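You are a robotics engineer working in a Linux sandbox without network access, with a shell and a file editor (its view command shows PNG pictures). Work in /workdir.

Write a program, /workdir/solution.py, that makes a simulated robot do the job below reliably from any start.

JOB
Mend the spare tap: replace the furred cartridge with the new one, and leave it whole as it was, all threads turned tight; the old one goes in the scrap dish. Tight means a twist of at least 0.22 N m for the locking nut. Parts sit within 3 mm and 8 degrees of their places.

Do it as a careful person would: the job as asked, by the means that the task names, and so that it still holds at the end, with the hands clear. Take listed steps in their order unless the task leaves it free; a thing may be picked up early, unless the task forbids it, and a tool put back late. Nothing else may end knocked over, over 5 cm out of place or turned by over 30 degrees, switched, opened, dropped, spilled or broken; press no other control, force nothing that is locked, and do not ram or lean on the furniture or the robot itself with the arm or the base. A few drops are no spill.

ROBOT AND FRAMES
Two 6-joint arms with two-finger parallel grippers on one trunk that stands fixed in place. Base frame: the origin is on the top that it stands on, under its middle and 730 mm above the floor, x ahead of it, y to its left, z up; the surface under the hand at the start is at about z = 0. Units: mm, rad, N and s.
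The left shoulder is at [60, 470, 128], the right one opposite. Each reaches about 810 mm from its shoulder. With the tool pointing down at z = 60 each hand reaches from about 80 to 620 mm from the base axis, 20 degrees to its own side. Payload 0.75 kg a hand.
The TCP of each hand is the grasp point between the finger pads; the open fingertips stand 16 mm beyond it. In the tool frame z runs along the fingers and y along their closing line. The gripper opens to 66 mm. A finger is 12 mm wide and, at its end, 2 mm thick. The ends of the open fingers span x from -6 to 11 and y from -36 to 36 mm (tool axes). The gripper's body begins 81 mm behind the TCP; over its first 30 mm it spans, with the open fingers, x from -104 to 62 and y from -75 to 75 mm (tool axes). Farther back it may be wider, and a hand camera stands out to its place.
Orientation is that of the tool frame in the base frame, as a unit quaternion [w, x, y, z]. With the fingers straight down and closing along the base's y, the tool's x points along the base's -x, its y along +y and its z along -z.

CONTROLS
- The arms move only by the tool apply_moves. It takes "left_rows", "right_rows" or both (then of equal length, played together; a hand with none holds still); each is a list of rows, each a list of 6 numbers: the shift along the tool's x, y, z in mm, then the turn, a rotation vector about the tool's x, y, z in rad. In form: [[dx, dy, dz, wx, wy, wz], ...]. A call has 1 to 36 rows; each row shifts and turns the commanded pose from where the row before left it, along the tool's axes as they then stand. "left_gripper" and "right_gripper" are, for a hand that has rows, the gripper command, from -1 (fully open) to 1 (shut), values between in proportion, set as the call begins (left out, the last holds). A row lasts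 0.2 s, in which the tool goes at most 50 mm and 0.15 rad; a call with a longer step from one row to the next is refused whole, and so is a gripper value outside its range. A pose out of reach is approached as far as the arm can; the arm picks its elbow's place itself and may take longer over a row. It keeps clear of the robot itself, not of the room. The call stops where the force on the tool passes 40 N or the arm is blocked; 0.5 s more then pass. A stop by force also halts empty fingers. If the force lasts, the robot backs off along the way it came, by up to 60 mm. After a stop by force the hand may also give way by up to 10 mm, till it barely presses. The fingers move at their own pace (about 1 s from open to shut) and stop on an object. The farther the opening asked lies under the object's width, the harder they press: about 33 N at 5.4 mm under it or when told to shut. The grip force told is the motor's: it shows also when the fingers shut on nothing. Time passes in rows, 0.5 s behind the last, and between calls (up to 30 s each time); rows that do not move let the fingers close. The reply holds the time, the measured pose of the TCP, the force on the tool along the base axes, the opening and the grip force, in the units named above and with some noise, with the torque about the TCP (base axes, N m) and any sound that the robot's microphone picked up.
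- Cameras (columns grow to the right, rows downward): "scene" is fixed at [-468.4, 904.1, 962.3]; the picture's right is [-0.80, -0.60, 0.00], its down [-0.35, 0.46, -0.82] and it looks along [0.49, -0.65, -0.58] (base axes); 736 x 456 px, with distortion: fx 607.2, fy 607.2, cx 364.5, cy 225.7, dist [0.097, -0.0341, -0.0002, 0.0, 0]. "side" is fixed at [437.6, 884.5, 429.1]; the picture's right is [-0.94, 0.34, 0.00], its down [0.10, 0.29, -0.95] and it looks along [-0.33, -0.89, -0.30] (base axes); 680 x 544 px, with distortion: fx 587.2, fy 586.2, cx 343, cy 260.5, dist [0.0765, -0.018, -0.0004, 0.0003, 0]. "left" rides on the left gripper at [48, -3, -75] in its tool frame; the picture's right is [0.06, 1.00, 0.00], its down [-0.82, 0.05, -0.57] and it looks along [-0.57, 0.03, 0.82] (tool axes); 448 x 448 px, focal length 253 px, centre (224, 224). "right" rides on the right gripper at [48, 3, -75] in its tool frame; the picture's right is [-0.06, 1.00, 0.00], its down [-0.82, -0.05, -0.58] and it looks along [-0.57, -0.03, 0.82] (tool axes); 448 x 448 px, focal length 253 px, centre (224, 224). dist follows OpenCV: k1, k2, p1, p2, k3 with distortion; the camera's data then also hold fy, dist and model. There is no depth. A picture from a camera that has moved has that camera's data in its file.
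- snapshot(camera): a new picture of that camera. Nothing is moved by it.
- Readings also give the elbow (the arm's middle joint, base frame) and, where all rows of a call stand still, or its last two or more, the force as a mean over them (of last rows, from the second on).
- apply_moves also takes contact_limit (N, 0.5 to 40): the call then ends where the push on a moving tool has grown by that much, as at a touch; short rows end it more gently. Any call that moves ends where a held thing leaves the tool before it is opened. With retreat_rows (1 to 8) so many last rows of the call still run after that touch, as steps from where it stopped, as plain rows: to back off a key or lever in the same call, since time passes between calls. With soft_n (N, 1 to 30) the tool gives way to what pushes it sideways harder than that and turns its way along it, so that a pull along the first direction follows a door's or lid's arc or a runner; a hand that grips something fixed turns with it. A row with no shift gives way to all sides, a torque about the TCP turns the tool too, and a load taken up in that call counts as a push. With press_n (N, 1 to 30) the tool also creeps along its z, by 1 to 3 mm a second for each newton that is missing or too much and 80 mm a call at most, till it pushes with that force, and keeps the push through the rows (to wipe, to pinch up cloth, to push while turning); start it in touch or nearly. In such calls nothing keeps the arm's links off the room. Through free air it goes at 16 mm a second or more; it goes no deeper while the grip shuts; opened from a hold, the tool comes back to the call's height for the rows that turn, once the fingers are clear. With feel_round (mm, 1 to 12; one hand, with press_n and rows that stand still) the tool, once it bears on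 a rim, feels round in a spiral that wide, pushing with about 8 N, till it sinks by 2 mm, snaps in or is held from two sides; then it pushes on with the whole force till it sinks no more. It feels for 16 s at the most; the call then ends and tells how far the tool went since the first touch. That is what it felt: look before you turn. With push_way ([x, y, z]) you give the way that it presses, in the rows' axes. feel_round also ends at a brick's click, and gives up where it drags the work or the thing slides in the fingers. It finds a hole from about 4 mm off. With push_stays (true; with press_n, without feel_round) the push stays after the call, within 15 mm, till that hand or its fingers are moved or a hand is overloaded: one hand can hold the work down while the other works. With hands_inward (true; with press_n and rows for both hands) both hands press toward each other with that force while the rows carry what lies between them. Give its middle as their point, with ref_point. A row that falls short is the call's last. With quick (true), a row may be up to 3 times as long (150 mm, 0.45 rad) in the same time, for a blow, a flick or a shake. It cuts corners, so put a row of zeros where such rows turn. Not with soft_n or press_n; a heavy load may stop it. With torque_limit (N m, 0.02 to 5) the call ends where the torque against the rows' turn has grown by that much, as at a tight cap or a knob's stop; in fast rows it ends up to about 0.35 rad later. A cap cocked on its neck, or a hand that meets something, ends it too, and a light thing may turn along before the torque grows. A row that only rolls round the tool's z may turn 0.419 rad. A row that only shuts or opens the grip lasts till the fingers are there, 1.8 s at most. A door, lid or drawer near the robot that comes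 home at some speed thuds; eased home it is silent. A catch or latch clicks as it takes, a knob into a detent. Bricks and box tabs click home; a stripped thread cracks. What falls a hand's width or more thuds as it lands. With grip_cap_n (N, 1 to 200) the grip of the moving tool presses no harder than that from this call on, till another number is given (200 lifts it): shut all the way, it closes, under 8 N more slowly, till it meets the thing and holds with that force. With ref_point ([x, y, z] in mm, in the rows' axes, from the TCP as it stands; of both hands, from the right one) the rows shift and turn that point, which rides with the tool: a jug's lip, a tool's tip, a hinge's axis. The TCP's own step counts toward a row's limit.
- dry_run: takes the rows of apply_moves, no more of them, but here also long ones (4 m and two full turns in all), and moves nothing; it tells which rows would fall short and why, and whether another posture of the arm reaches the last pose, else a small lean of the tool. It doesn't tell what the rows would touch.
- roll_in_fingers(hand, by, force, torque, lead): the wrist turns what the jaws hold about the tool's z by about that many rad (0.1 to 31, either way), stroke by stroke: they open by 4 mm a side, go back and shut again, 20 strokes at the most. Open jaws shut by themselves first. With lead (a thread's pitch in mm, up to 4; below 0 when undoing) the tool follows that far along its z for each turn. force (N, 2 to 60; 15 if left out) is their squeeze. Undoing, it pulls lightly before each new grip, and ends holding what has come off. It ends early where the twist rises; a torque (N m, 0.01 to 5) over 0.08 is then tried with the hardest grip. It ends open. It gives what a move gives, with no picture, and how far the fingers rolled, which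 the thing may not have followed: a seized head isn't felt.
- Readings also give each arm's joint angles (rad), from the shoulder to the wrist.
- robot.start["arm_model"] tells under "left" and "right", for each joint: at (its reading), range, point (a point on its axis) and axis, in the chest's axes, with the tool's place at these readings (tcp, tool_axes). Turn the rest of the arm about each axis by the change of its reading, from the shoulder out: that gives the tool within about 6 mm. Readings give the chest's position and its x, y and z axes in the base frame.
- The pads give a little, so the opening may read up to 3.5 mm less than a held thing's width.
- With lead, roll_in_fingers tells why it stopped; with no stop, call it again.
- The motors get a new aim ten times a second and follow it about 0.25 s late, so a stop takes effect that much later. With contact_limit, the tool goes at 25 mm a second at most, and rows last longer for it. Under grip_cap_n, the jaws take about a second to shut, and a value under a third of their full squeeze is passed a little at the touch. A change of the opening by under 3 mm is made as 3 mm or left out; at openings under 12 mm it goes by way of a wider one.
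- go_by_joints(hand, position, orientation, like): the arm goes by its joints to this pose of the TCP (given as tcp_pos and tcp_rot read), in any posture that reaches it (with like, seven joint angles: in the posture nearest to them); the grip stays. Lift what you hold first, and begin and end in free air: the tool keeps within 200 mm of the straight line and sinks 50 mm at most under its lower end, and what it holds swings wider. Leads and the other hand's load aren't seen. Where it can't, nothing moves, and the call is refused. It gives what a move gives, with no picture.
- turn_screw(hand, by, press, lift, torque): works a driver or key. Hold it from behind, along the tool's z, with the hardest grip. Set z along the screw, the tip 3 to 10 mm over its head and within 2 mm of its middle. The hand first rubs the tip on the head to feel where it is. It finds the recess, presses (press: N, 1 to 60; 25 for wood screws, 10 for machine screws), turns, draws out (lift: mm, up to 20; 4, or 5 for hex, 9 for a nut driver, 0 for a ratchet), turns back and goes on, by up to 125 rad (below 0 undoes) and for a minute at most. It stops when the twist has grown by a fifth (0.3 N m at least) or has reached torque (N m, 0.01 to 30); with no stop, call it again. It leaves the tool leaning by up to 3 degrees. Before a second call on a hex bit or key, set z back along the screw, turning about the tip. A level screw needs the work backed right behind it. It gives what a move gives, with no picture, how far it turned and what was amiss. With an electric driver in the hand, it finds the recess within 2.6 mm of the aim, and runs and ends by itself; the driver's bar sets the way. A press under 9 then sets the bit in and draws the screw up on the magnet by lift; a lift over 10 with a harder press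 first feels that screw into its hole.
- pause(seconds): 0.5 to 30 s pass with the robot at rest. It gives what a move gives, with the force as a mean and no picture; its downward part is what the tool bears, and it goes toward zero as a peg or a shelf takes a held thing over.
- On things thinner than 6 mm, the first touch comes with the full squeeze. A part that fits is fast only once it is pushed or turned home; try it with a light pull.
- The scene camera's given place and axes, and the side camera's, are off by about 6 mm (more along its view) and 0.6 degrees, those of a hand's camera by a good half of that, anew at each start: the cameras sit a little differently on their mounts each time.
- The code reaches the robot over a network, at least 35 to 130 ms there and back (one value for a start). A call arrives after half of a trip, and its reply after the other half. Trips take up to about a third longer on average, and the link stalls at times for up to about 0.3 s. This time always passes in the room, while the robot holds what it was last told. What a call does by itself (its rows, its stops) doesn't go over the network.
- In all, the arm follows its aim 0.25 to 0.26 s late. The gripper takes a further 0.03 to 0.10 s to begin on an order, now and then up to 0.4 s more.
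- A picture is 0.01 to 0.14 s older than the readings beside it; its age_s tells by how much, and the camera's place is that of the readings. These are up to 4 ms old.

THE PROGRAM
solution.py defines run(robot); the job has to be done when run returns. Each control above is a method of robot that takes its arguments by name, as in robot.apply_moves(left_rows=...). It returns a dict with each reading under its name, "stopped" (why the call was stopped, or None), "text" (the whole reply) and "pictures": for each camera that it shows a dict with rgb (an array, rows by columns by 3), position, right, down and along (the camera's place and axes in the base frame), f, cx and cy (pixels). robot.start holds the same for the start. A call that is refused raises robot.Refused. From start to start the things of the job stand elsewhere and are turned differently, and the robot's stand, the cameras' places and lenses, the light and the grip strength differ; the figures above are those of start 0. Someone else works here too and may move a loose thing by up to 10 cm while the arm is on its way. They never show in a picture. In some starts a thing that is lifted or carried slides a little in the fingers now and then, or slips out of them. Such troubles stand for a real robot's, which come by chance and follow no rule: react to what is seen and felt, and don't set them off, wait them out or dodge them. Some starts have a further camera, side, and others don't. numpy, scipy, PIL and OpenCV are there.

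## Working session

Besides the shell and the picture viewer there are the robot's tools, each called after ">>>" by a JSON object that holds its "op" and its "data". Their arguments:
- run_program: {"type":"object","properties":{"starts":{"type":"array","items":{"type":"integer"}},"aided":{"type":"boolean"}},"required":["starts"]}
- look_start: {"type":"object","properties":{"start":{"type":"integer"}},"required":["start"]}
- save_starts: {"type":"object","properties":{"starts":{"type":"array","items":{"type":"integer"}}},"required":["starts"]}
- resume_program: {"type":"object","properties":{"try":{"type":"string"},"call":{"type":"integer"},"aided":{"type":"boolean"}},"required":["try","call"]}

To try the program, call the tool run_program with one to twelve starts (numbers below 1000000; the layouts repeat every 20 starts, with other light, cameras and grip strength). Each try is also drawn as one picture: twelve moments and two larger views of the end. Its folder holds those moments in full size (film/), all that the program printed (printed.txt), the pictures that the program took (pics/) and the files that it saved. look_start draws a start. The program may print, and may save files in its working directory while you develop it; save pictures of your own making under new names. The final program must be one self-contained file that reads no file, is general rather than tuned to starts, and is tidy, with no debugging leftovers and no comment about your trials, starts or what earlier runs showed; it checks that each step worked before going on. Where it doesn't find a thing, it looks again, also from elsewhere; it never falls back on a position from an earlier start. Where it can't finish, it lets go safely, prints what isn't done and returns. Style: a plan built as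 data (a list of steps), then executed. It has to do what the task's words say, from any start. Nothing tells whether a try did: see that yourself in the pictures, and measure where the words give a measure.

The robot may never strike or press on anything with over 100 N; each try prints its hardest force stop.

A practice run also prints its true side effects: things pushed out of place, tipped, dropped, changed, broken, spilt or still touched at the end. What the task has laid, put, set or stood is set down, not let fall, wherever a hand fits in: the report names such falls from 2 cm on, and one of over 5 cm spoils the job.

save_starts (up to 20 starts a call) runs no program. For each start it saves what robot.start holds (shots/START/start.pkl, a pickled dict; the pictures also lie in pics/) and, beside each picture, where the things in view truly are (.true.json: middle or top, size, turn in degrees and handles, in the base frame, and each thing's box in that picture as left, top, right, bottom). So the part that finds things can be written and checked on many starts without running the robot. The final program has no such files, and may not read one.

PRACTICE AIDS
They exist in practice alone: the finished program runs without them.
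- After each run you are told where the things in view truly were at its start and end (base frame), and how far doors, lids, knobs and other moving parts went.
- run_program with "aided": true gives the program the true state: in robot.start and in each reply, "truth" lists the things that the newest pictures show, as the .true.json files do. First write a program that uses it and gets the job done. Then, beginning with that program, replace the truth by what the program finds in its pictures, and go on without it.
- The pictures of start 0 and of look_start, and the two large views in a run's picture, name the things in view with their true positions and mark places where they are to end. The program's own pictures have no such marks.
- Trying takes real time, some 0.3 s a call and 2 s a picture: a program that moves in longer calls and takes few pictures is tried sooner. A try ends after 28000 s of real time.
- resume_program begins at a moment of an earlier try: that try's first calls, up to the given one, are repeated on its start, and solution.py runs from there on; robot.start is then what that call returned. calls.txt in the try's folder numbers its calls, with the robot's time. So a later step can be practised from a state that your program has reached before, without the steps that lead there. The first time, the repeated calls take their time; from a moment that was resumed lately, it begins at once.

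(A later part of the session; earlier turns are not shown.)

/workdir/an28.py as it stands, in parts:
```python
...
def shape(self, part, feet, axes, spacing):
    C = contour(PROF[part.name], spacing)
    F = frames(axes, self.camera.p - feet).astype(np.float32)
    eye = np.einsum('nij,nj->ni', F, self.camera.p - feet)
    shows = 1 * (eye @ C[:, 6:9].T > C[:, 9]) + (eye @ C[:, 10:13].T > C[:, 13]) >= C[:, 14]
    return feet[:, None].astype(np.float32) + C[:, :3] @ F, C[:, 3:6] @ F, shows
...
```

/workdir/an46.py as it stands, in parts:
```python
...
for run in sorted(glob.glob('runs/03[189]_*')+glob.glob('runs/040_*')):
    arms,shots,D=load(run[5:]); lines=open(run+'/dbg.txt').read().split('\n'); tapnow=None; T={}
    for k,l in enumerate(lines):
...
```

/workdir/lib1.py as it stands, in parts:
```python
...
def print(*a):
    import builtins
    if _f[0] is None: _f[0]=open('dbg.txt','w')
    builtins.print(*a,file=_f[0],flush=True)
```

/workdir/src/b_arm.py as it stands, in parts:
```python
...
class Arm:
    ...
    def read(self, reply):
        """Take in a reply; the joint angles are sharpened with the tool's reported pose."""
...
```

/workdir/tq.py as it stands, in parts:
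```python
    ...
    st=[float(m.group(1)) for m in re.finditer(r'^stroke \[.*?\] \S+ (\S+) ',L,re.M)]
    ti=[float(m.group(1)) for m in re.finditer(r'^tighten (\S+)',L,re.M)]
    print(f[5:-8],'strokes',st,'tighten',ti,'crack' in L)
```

>>> {"op": "run_program", "data": {"starts": [169,170,171,172,173,174,175,176,177,178,179,180], "aided": false}}

```text
start 169: the program ran to its end; ended at 676 s after 326 calls; force stops 0; side effects: none; picture: runs/044_start169/film.png
truly, at the start (base frame, mm): new cartridge middle [149.0, -172.0, 46.0], turned 40.0 degrees; dome cover middle [195.0, 45.0, 140.0], turned -90.0 degrees; tap lever middle [195.0, 79.0, 173.0], turned -90.0 degrees; scrap dish top [257.0, -115.0, 19.0], turned 177.0 degrees; tap body middle [195.0, 71.0, 73.0], turned -90.0 degrees; scrap dish middle [257.0, -115.0, 26.0], turned 177.0 degrees; tap board middle [245.0, 55.0, 8.0], turned -90.0 degrees; spare tap leaflet middle [509.0, 230.0, 133.0], turned -87.0 degrees
truly, at the end (base frame, mm): new cartridge middle [193.0, 45.0, 142.0], turned -89.0 degrees; dome cover middle [195.0, 45.0, 140.0], turned -90.0 degrees; tap lever middle [195.0, 79.0, 173.0], turned -90.0 degrees; furred cartridge middle [259.0, -115.0, 50.0], turned -90.0 degrees; scrap dish top [257.0, -115.0, 19.0], turned 177.0 degrees; spare tap leaflet middle [509.0, 230.0, 133.0], turned -87.0 degrees; scrap dish middle [257.0, -115.0, 26.0], turned 177.0 degrees; tap body middle [195.0, 71.0, 73.0], turned -90.0 degrees
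Trying to screw the locking nut on tight: stopped in row 5 (left hand): the held thing left the tool; the commanded pose is now the measured one.
The tap is mended.

start 170: the program ran to its end; ended at 679 s after 304 calls; force stops 0; side effects: none; picture: runs/044_start170/film.png
truly, at the start (base frame, mm): new cartridge middle [290.0, -79.0, 46.0], turned 173.0 degrees; dome cover middle [195.0, -55.0, 140.0], turned -90.0 degrees; tap lever middle [195.0, -21.0, 173.0], turned -90.0 degrees; scrap dish top [160.0, -279.0, 19.0], turned -64.0 degrees; scrap dish middle [160.0, -279.0, 26.0], turned -64.0 degrees; tap body middle [195.0, -29.0, 73.0], turned -90.0 degrees; tap board middle [245.0, -45.0, 8.0], turned -90.0 degrees
truly, at the end (base frame, mm): new cartridge middle [194.0, -55.0, 142.0], turned -91.0 degrees; locking nut middle [195.0, -55.0, 137.0], turned -22.0 degrees; dome cover middle [195.0, -55.0, 140.0], turned -90.0 degrees; tap lever middle [195.0, -22.0, 173.0], turned -90.0 degrees; furred cartridge middle [164.0, -278.0, 50.0], turned 88.0 degrees; scrap dish top [160.0, -279.0, 19.0], turned -64.0 degrees; scrap dish middle [160.0, -279.0, 26.0], turned -64.0 degrees; spare tap leaflet middle [512.0, 141.0, 133.0], turned -86.0 degrees; tap body middle [195.0, -29.0, 73.0], turned -90.0 degrees
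The tap is mended.

start 171: the program ran to its end; ended at 612 s after 300 calls; force stops 0; side effects: none; picture: runs/044_start171/film.png
truly, at the start (base frame, mm): new cartridge middle [237.0, -22.0, 46.0], turned -95.0 degrees; dome cover middle [145.0, 45.0, 140.0], turned -90.0 degrees; tap lever middle [145.0, 79.0, 173.0], turned -90.0 degrees; scrap dish top [138.0, -146.0, 19.0], turned -84.0 degrees; spare tap leaflet middle [437.0, 267.0, 133.0], turned -89.0 degrees; scrap dish middle [138.0, -146.0, 26.0], turned -84.0 degrees; tap body middle [145.0, 71.0, 73.0], turned -90.0 degrees; tap board middle [195.0, 55.0, 8.0], turned -90.0 degrees
truly, at the end (base frame, mm): new cartridge middle [144.0, 45.0, 142.0], turned -90.0 degrees; dome cover middle [145.0, 45.0, 140.0], turned -90.0 degrees; tap lever middle [145.0, 78.0, 173.0], turned -90.0 degrees; furred cartridge middle [142.0, -148.0, 50.0], turned -90.0 degrees; scrap dish top [138.0, -146.0, 19.0], turned -84.0 degrees; spare tap leaflet middle [437.0, 267.0, 133.0], turned -89.0 degrees; scrap dish middle [138.0, -146.0, 26.0], turned -84.0 degrees; tap body middle [145.0, 71.0, 73.0], turned -90.0 degrees
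The tap is mended.

start 172: the program ran to its end; ended at 649 s after 317 calls; force stops 0; side effects: none; picture: runs/044_start172/film.png
truly, at the start (base frame, mm): new cartridge middle [147.0, -86.0, 46.0], turned -174.0 degrees; dome cover middle [195.0, 45.0, 140.0], turned -90.0 degrees; tap lever middle [195.0, 79.0, 173.0], turned -90.0 degrees; scrap dish top [195.0, -175.0, 19.0], turned -90.0 degrees; tap body middle [195.0, 71.0, 73.0], turned -90.0 degrees; scrap dish middle [195.0, -175.0, 26.0], turned -90.0 degrees; tap board middle [245.0, 55.0, 8.0], turned -90.0 degrees; spare tap leaflet middle [495.0, 334.0, 133.0], turned -93.0 degrees
truly, at the end (base frame, mm): new cartridge middle [193.0, 45.0, 142.0], turned -89.0 degrees; dome cover middle [195.0, 45.0, 140.0], turned -91.0 degrees; tap lever middle [195.0, 79.0, 173.0], turned -90.0 degrees; furred cartridge middle [197.0, -174.0, 50.0], turned -60.0 degrees; scrap dish top [195.0, -175.0, 19.0], turned -90.0 degrees; spare tap leaflet middle [495.0, 334.0, 133.0], turned -93.0 degrees; scrap dish middle [195.0, -175.0, 26.0], turned -90.0 degrees; tap body middle [195.0, 71.0, 73.0], turned -90.0 degrees; tap board middle [245.0, 55.0, 8.0], turned -90.0 degrees
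The tap is mended.

start 173: the program ran to its end; ended at 732 s after 340 calls; force stops 0; side effects: none; picture: runs/044_start173/film.png
truly, at the start (base frame, mm): new cartridge middle [180.0, -90.0, 46.0], turned -110.0 degrees; dome cover middle [145.0, 45.0, 140.0], turned -90.0 degrees; tap lever middle [145.0, 79.0, 173.0], turned -90.0 degrees; scrap dish top [145.0, -175.0, 19.0], turned -90.0 degrees; tap body middle [145.0, 71.0, 73.0], turned -90.0 degrees; spare tap leaflet middle [461.0, 219.0, 133.0], turned -95.0 degrees; tap board middle [195.0, 55.0, 8.0], turned -90.0 degrees; scrap dish middle [145.0, -175.0, 26.0], turned -90.0 degrees
truly, at the end (base frame, mm): new cartridge middle [144.0, 45.0, 142.0], turned -93.0 degrees; dome cover middle [145.0, 45.0, 140.0], turned -90.0 degrees; tap lever middle [145.0, 78.0, 173.0], turned -90.0 degrees; furred cartridge middle [148.0, -175.0, 50.0], turned -60.0 degrees; scrap dish top [145.0, -175.0, 19.0], turned -90.0 degrees; spare tap leaflet middle [461.0, 219.0, 133.0], turned -95.0 degrees; scrap dish middle [145.0, -175.0, 26.0], turned -90.0 degrees; tap body middle [145.0, 71.0, 73.0], turned -90.0 degrees
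Trying to press the lever on: the lever is not where it was.
The tap is mended.

start 174: the program ran to its end; ended at 661 s after 317 calls; force stops 0; side effects: none; picture: runs/044_start174/film.png
truly, at the start (base frame, mm): new cartridge middle [148.0, -91.0, 46.0], turned -5.0 degrees; dome cover middle [145.0, 45.0, 140.0], turned -90.0 degrees; tap lever middle [145.0, 79.0, 173.0], turned -90.0 degrees; scrap dish top [145.0, -175.0, 19.0], turned -90.0 degrees; tap body middle [145.0, 71.0, 73.0], turned -90.0 degrees; tap board middle [195.0, 55.0, 8.0], turned -90.0 degrees; scrap dish middle [145.0, -175.0, 26.0], turned -90.0 degrees; spare tap leaflet middle [449.0, 353.0, 133.0], turned -93.0 degrees
truly, at the end (base frame, mm): new cartridge middle [143.0, 45.0, 142.0], turned -89.0 degrees; dome cover middle [145.0, 45.0, 140.0], turned -90.0 degrees; tap lever middle [145.0, 78.0, 173.0], turned -90.0 degrees; furred cartridge middle [144.0, -175.0, 50.0], turned -120.0 degrees; scrap dish top [145.0, -175.0, 19.0], turned -90.0 degrees; spare tap leaflet middle [449.0, 353.0, 133.0], turned -93.0 degrees; scrap dish middle [145.0, -175.0, 26.0], turned -90.0 degrees; tap body middle [145.0, 71.0, 73.0], turned -90.0 degrees
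The tap is mended.

start 175: the program ran to its end; ended at 584 s after 294 calls; force stops 0; side effects: none; picture: runs/044_start175/film.png
truly, at the start (base frame, mm): new cartridge middle [315.0, -86.0, 46.0], turned -66.0 degrees; dome cover middle [245.0, 45.0, 140.0], turned -90.0 degrees; tap lever middle [245.0, 79.0, 173.0], turned -90.0 degrees; scrap dish top [245.0, -175.0, 19.0], turned -90.0 degrees; tap body middle [245.0, 71.0, 73.0], turned -90.0 degrees; scrap dish middle [245.0, -175.0, 26.0], turned -90.0 degrees; tap board middle [295.0, 55.0, 8.0], turned -90.0 degrees; spare tap leaflet middle [572.0, 299.0, 133.0], turned -91.0 degrees
truly, at the end (base frame, mm): new cartridge middle [244.0, 46.0, 142.0], turned -89.0 degrees; dome cover middle [245.0, 45.0, 140.0], turned -90.0 degrees; tap lever middle [245.0, 79.0, 173.0], turned -90.0 degrees; furred cartridge middle [248.0, -175.0, 50.0], turned -90.0 degrees; scrap dish top [245.0, -175.0, 19.0], turned -90.0 degrees; spare tap leaflet middle [572.0, 299.0, 133.0], turned -91.0 degrees; scrap dish middle [245.0, -175.0, 26.0], turned -90.0 degrees; tap body middle [245.0, 71.0, 73.0], turned -90.0 degrees; tap board middle [295.0, 55.0, 8.0], turned -90.0 degrees
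The tap is mended.

start 176: the program ran to its end; ended at 623 s after 307 calls; force stops 0; side effects: none; picture: runs/044_start176/film.png
truly, at the start (base frame, mm): new cartridge middle [166.0, -85.0, 46.0], turned 41.0 degrees; dome cover middle [145.0, 45.0, 140.0], turned -90.0 degrees; tap lever middle [145.0, 79.0, 173.0], turned -90.0 degrees; scrap dish top [145.0, -175.0, 19.0], turned -90.0 degrees; tap body middle [145.0, 71.0, 73.0], turned -90.0 degrees; scrap dish middle [145.0, -175.0, 26.0], turned -90.0 degrees; tap board middle [195.0, 55.0, 8.0], turned -90.0 degrees; spare tap leaflet middle [441.0, 295.0, 133.0], turned -92.0 degrees
truly, at the end (base frame, mm): new cartridge middle [143.0, 45.0, 142.0], turned -89.0 degrees; dome cover middle [145.0, 45.0, 140.0], turned -90.0 degrees; tap lever middle [144.0, 79.0, 173.0], turned -89.0 degrees; furred cartridge middle [145.0, -176.0, 50.0], turned -60.0 degrees; scrap dish top [145.0, -175.0, 19.0], turned -90.0 degrees; spare tap leaflet middle [441.0, 295.0, 133.0], turned -92.0 degrees; scrap dish middle [145.0, -175.0, 26.0], turned -90.0 degrees
The tap is mended.

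start 177: the program ran to its end; ended at 622 s after 302 calls; force stops 0; side effects: none; picture: runs/044_start177/film.png
truly, at the start (base frame, mm): new cartridge middle [124.0, -80.0, 46.0], turned -90.0 degrees; dome cover middle [145.0, 45.0, 140.0], turned -90.0 degrees; tap lever middle [145.0, 79.0, 173.0], turned -90.0 degrees; scrap dish top [145.0, -175.0, 19.0], turned -90.0 degrees; tap body middle [145.0, 71.0, 73.0], turned -90.0 degrees; spare tap leaflet middle [437.0, 230.0, 133.0], turned -89.0 degrees; tap board middle [195.0, 55.0, 8.0], turned -90.0 degrees; scrap dish middle [145.0, -175.0, 26.0], turned -90.0 degrees
truly, at the end (base frame, mm): new cartridge middle [144.0, 44.0, 142.0], turned -89.0 degrees; dome cover middle [145.0, 45.0, 140.0], turned -90.0 degrees; tap lever middle [145.0, 78.0, 173.0], turned -90.0 degrees; furred cartridge middle [145.0, -174.0, 50.0], turned -120.0 degrees; scrap dish top [145.0, -175.0, 19.0], turned -90.0 degrees; spare tap leaflet middle [437.0, 230.0, 133.0], turned -89.0 degrees; scrap dish middle [145.0, -175.0, 26.0], turned -90.0 degrees; tap body middle [145.0, 71.0, 73.0], turned -90.0 degrees
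The tap is mended.

start 178: the program ran to its end; ended at 643 s after 312 calls; force stops 0; side effects: none; picture: runs/044_start178/film.png
truly, at the start (base frame, mm): new cartridge middle [199.0, -88.0, 46.0], turned 44.0 degrees; dome cover middle [145.0, 45.0, 140.0], turned -90.0 degrees; tap lever middle [145.0, 79.0, 173.0], turned -90.0 degrees; scrap dish top [145.0, -175.0, 19.0], turned -90.0 degrees; tap body middle [145.0, 71.0, 73.0], turned -90.0 degrees; tap board middle [195.0, 55.0, 8.0], turned -90.0 degrees; scrap dish middle [145.0, -175.0, 26.0], turned -90.0 degrees; spare tap leaflet middle [451.0, 304.0, 133.0], turned -89.0 degrees
truly, at the end (base frame, mm): new cartridge middle [144.0, 45.0, 142.0], turned -89.0 degrees; dome cover middle [145.0, 45.0, 140.0], turned -90.0 degrees; tap lever middle [145.0, 79.0, 173.0], turned -90.0 degrees; furred cartridge middle [148.0, -175.0, 50.0], turned -60.0 degrees; scrap dish top [145.0, -175.0, 19.0], turned -90.0 degrees; spare tap leaflet middle [451.0, 304.0, 133.0], turned -89.0 degrees; scrap dish middle [145.0, -175.0, 26.0], turned -90.0 degrees; tap body middle [145.0, 71.0, 73.0], turned -90.0 degrees
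The tap is mended.

start 179: the program ran to its end; ended at 616 s after 290 calls; force stops 0; side effects: none; picture: runs/044_start179/film.png
truly, at the start (base frame, mm): new cartridge middle [158.0, -158.0, 46.0], turned 0.0 degrees; dome cover middle [195.0, -55.0, 140.0], turned -90.0 degrees; tap lever middle [195.0, -21.0, 173.0], turned -90.0 degrees; scrap dish top [195.0, -275.0, 19.0], turned -90.0 degrees; scrap dish middle [195.0, -275.0, 26.0], turned -90.0 degrees; spare tap leaflet middle [510.0, 174.0, 133.0], turned -94.0 degrees; tap body middle [195.0, -29.0, 73.0], turned -90.0 degrees
truly, at the end (base frame, mm): new cartridge middle [194.0, -55.0, 142.0], turned -91.0 degrees; dome cover middle [195.0, -55.0, 140.0], turned -90.0 degrees; tap lever middle [195.0, -21.0, 173.0], turned -90.0 degrees; furred cartridge middle [199.0, -277.0, 50.0], turned 178.0 degrees; scrap dish top [195.0, -275.0, 19.0], turned -90.0 degrees; scrap dish middle [195.0, -275.0, 26.0], turned -90.0 degrees; spare tap leaflet middle [510.0, 174.0, 133.0], turned -94.0 degrees; tap body middle [195.0, -29.0, 73.0], turned -90.0 degrees
The tap is mended.

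start 180: the program ran to its end; ended at 645 s after 308 calls; force stops 0; side effects: none; picture: runs/044_start180/film.png
truly, at the start (base frame, mm): new cartridge middle [201.0, -84.0, 46.0], turned -8.0 degrees; dome cover middle [145.0, 45.0, 140.0], turned -90.0 degrees; tap lever middle [145.0, 79.0, 173.0], turned -90.0 degrees; scrap dish top [110.0, -175.0, 19.0], turned -8.0 degrees; tap body middle [145.0, 71.0, 73.0], turned -90.0 degrees; tap board middle [195.0, 55.0, 8.0], turned -90.0 degrees; spare tap leaflet middle [462.0, 233.0, 133.0], turned -92.0 degrees; scrap dish middle [110.0, -175.0, 26.0], turned -8.0 degrees
truly, at the end (base frame, mm): new cartridge middle [143.0, 45.0, 142.0], turned -89.0 degrees; dome cover middle [145.0, 45.0, 140.0], turned -90.0 degrees; tap lever middle [144.0, 79.0, 173.0], turned -89.0 degrees; furred cartridge middle [112.0, -173.0, 50.0], turned -90.0 degrees; scrap dish top [110.0, -175.0, 19.0], turned -8.0 degrees; spare tap leaflet middle [462.0, 233.0, 133.0], turned -92.0 degrees; scrap dish middle [110.0, -175.0, 26.0], turned -8.0 degrees; tap body middle [145.0, 71.0, 73.0], turned -90.0 degrees
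The tap is mended.
```

```bash
cd /workdir && cmp solution.py old/final_044.py && echo same && ls runs/044_start169 runs/044_start169/film | head -40 && sed -n 1,6p runs/044_start169/calls.txt | cut -c1-260 && grep -n -i "torque" runs/044_start169/calls.txt | cut -c1-260 | tail -8
```

```text
same
runs/044_start169:
calls.txt
film
film.png
pics
printed.txt
solution.py

runs/044_start169/film:
00_0s.png
01_27s.png
02_63s.png
03_103s.png
04_134s.png
05_174s.png
06_219s.png
07_277s.png
08_345s.png
09_457s.png
10_565s.png
11_676s.png
1 3.0 s apply_moves
2 6.2 s apply_moves
3 10.2 s apply_moves
4 11.8 s apply_moves
5 13.6 s apply_moves
6 13.7 s snapshot
```

```bash
cd /workdir && python3 - <<'EOF'
import glob,cv2,numpy as np
ims=[]
for r in sorted(glob.glob('runs/044_start*')):
    f=sorted(glob.glob(r+'/film/*.png'))[-1]
    im=cv2.imread(f); h,w=im.shape[:2]
    im=cv2.resize(im[int(.1*h):, int(.2*w):int(.85*w)],(400,340),interpolation=cv2.INTER_CUBIC)
    cv2.putText(im,r[-3:],(5,22),0,0.8,(0,255,255),2); ims.append(im)
cv2.imwrite('v/ends044.png',np.vstack([np.hstack(ims[i:i+4]) for i in (0,4,8)]))
EOF
```

```text
(no output)
```

View /workdir/v/ends044.png

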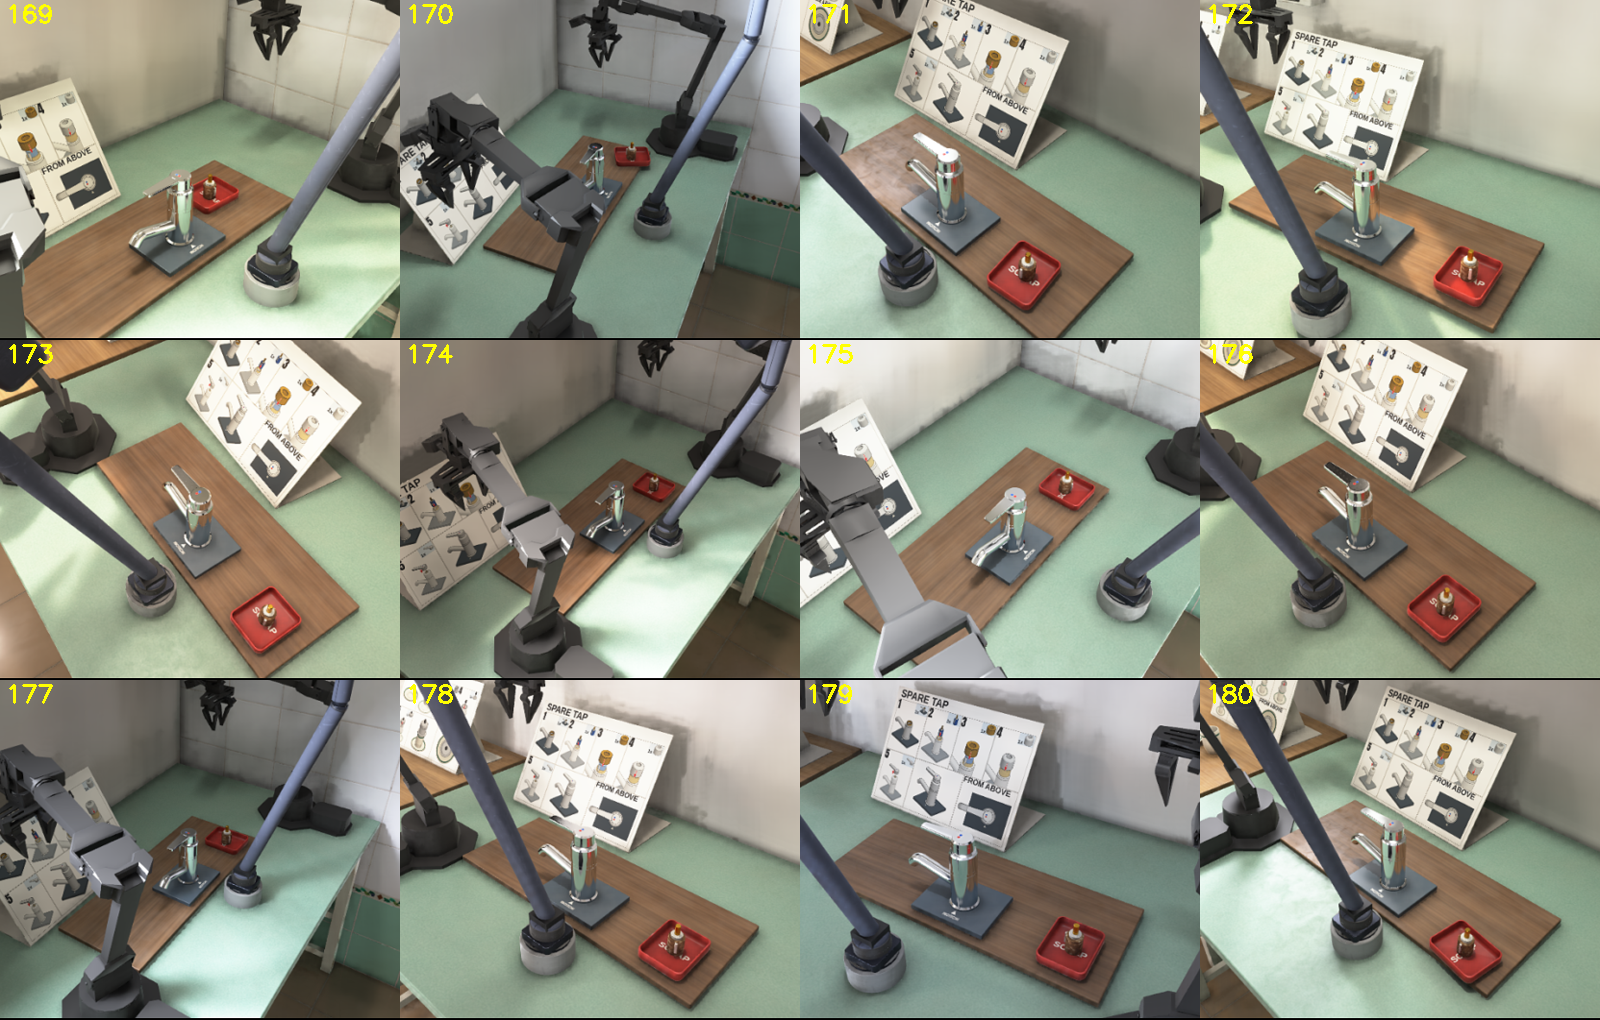

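```bash
cd /workdir && python3 - <<'EOF'
import glob,re,numpy as np,cv2
rows=[]
for r in sorted(glob.glob('runs/0[34][0-9]_start*')):
    if not ('039'<=r[5:8]<='043'): continue
    t=open(r+'/dbg.txt').read()
    t=t[t.index('===== screw the locking'):]
    free=[float(m.group(1)) for m in re.finditer(r'^stroke \[.*?\] \S+ (\S+) False',t,re.M)]
    tw=sorted(float(m.group(1)) for m in re.finditer(r'^tighten (\S+)',t,re.M))
    rows.append((np.median(free),tw[-2],tw[-1],np.mean(tw[-2:])-np.median(free)))
a=np.array(rows); np.set_printoptions(precision=2)
print(len(a),'tries; columns: free-running twist, 2nd highest, highest, net'); print(a.min(0),np.median(a,0),a.max(0))
out=[]
for s in ('169','173'):
    fs=sorted(glob.glob(f'runs/044_start{s}/film/*.png'))[-6:]
    row=[]
    for f in fs:
        im=cv2.imread(f); h,w=im.shape[:2]
        im=cv2.resize(im[int(.2*h):, int(.2*w):int(.75*w)],(480,430),interpolation=cv2.INTER_CUBIC)
        cv2.putText(im,s+' '+f.split('_')[-1][:-4],(5,22),0,0.8,(0,255,255),2); row.append(im)
    out.append(np.hstack(row[2:]))
cv2.imwrite('v/retry044.png',np.vstack(out))
EOF
```

```text
60 tries; columns: free-running twist, 2nd highest, highest, net
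[0.03 0.37 0.37 0.31] [0.06 0.4  0.48 0.38] [0.1  0.59 0.61 0.51]
```

View /workdir/v/retry044.png

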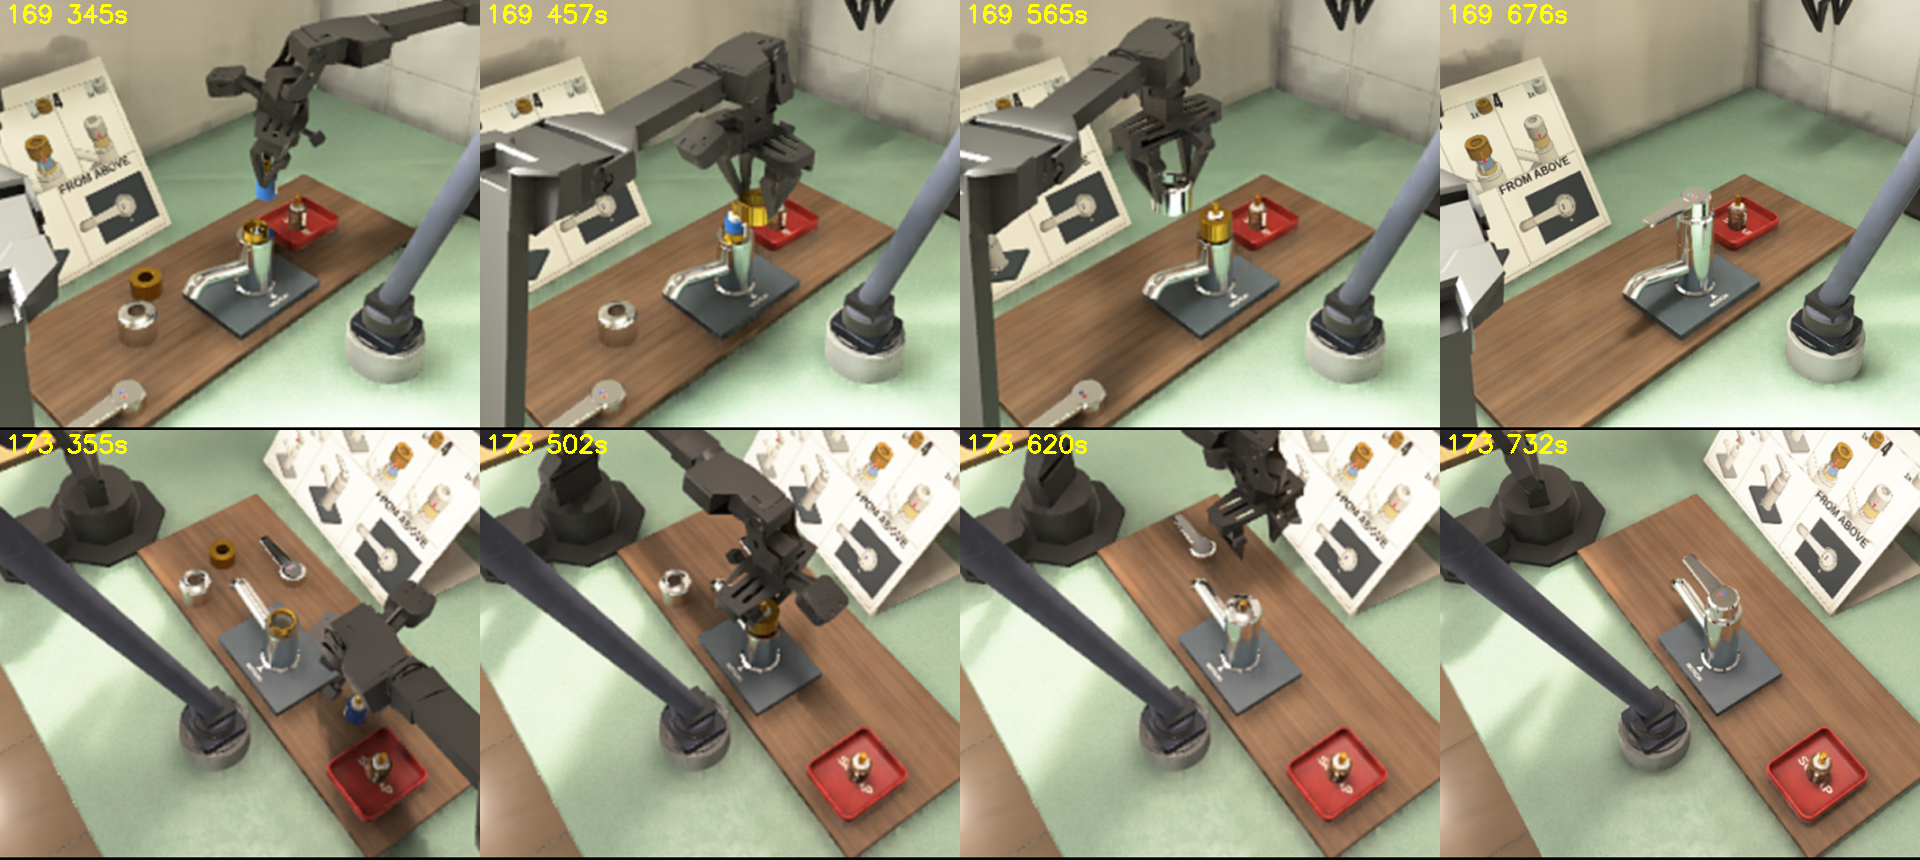

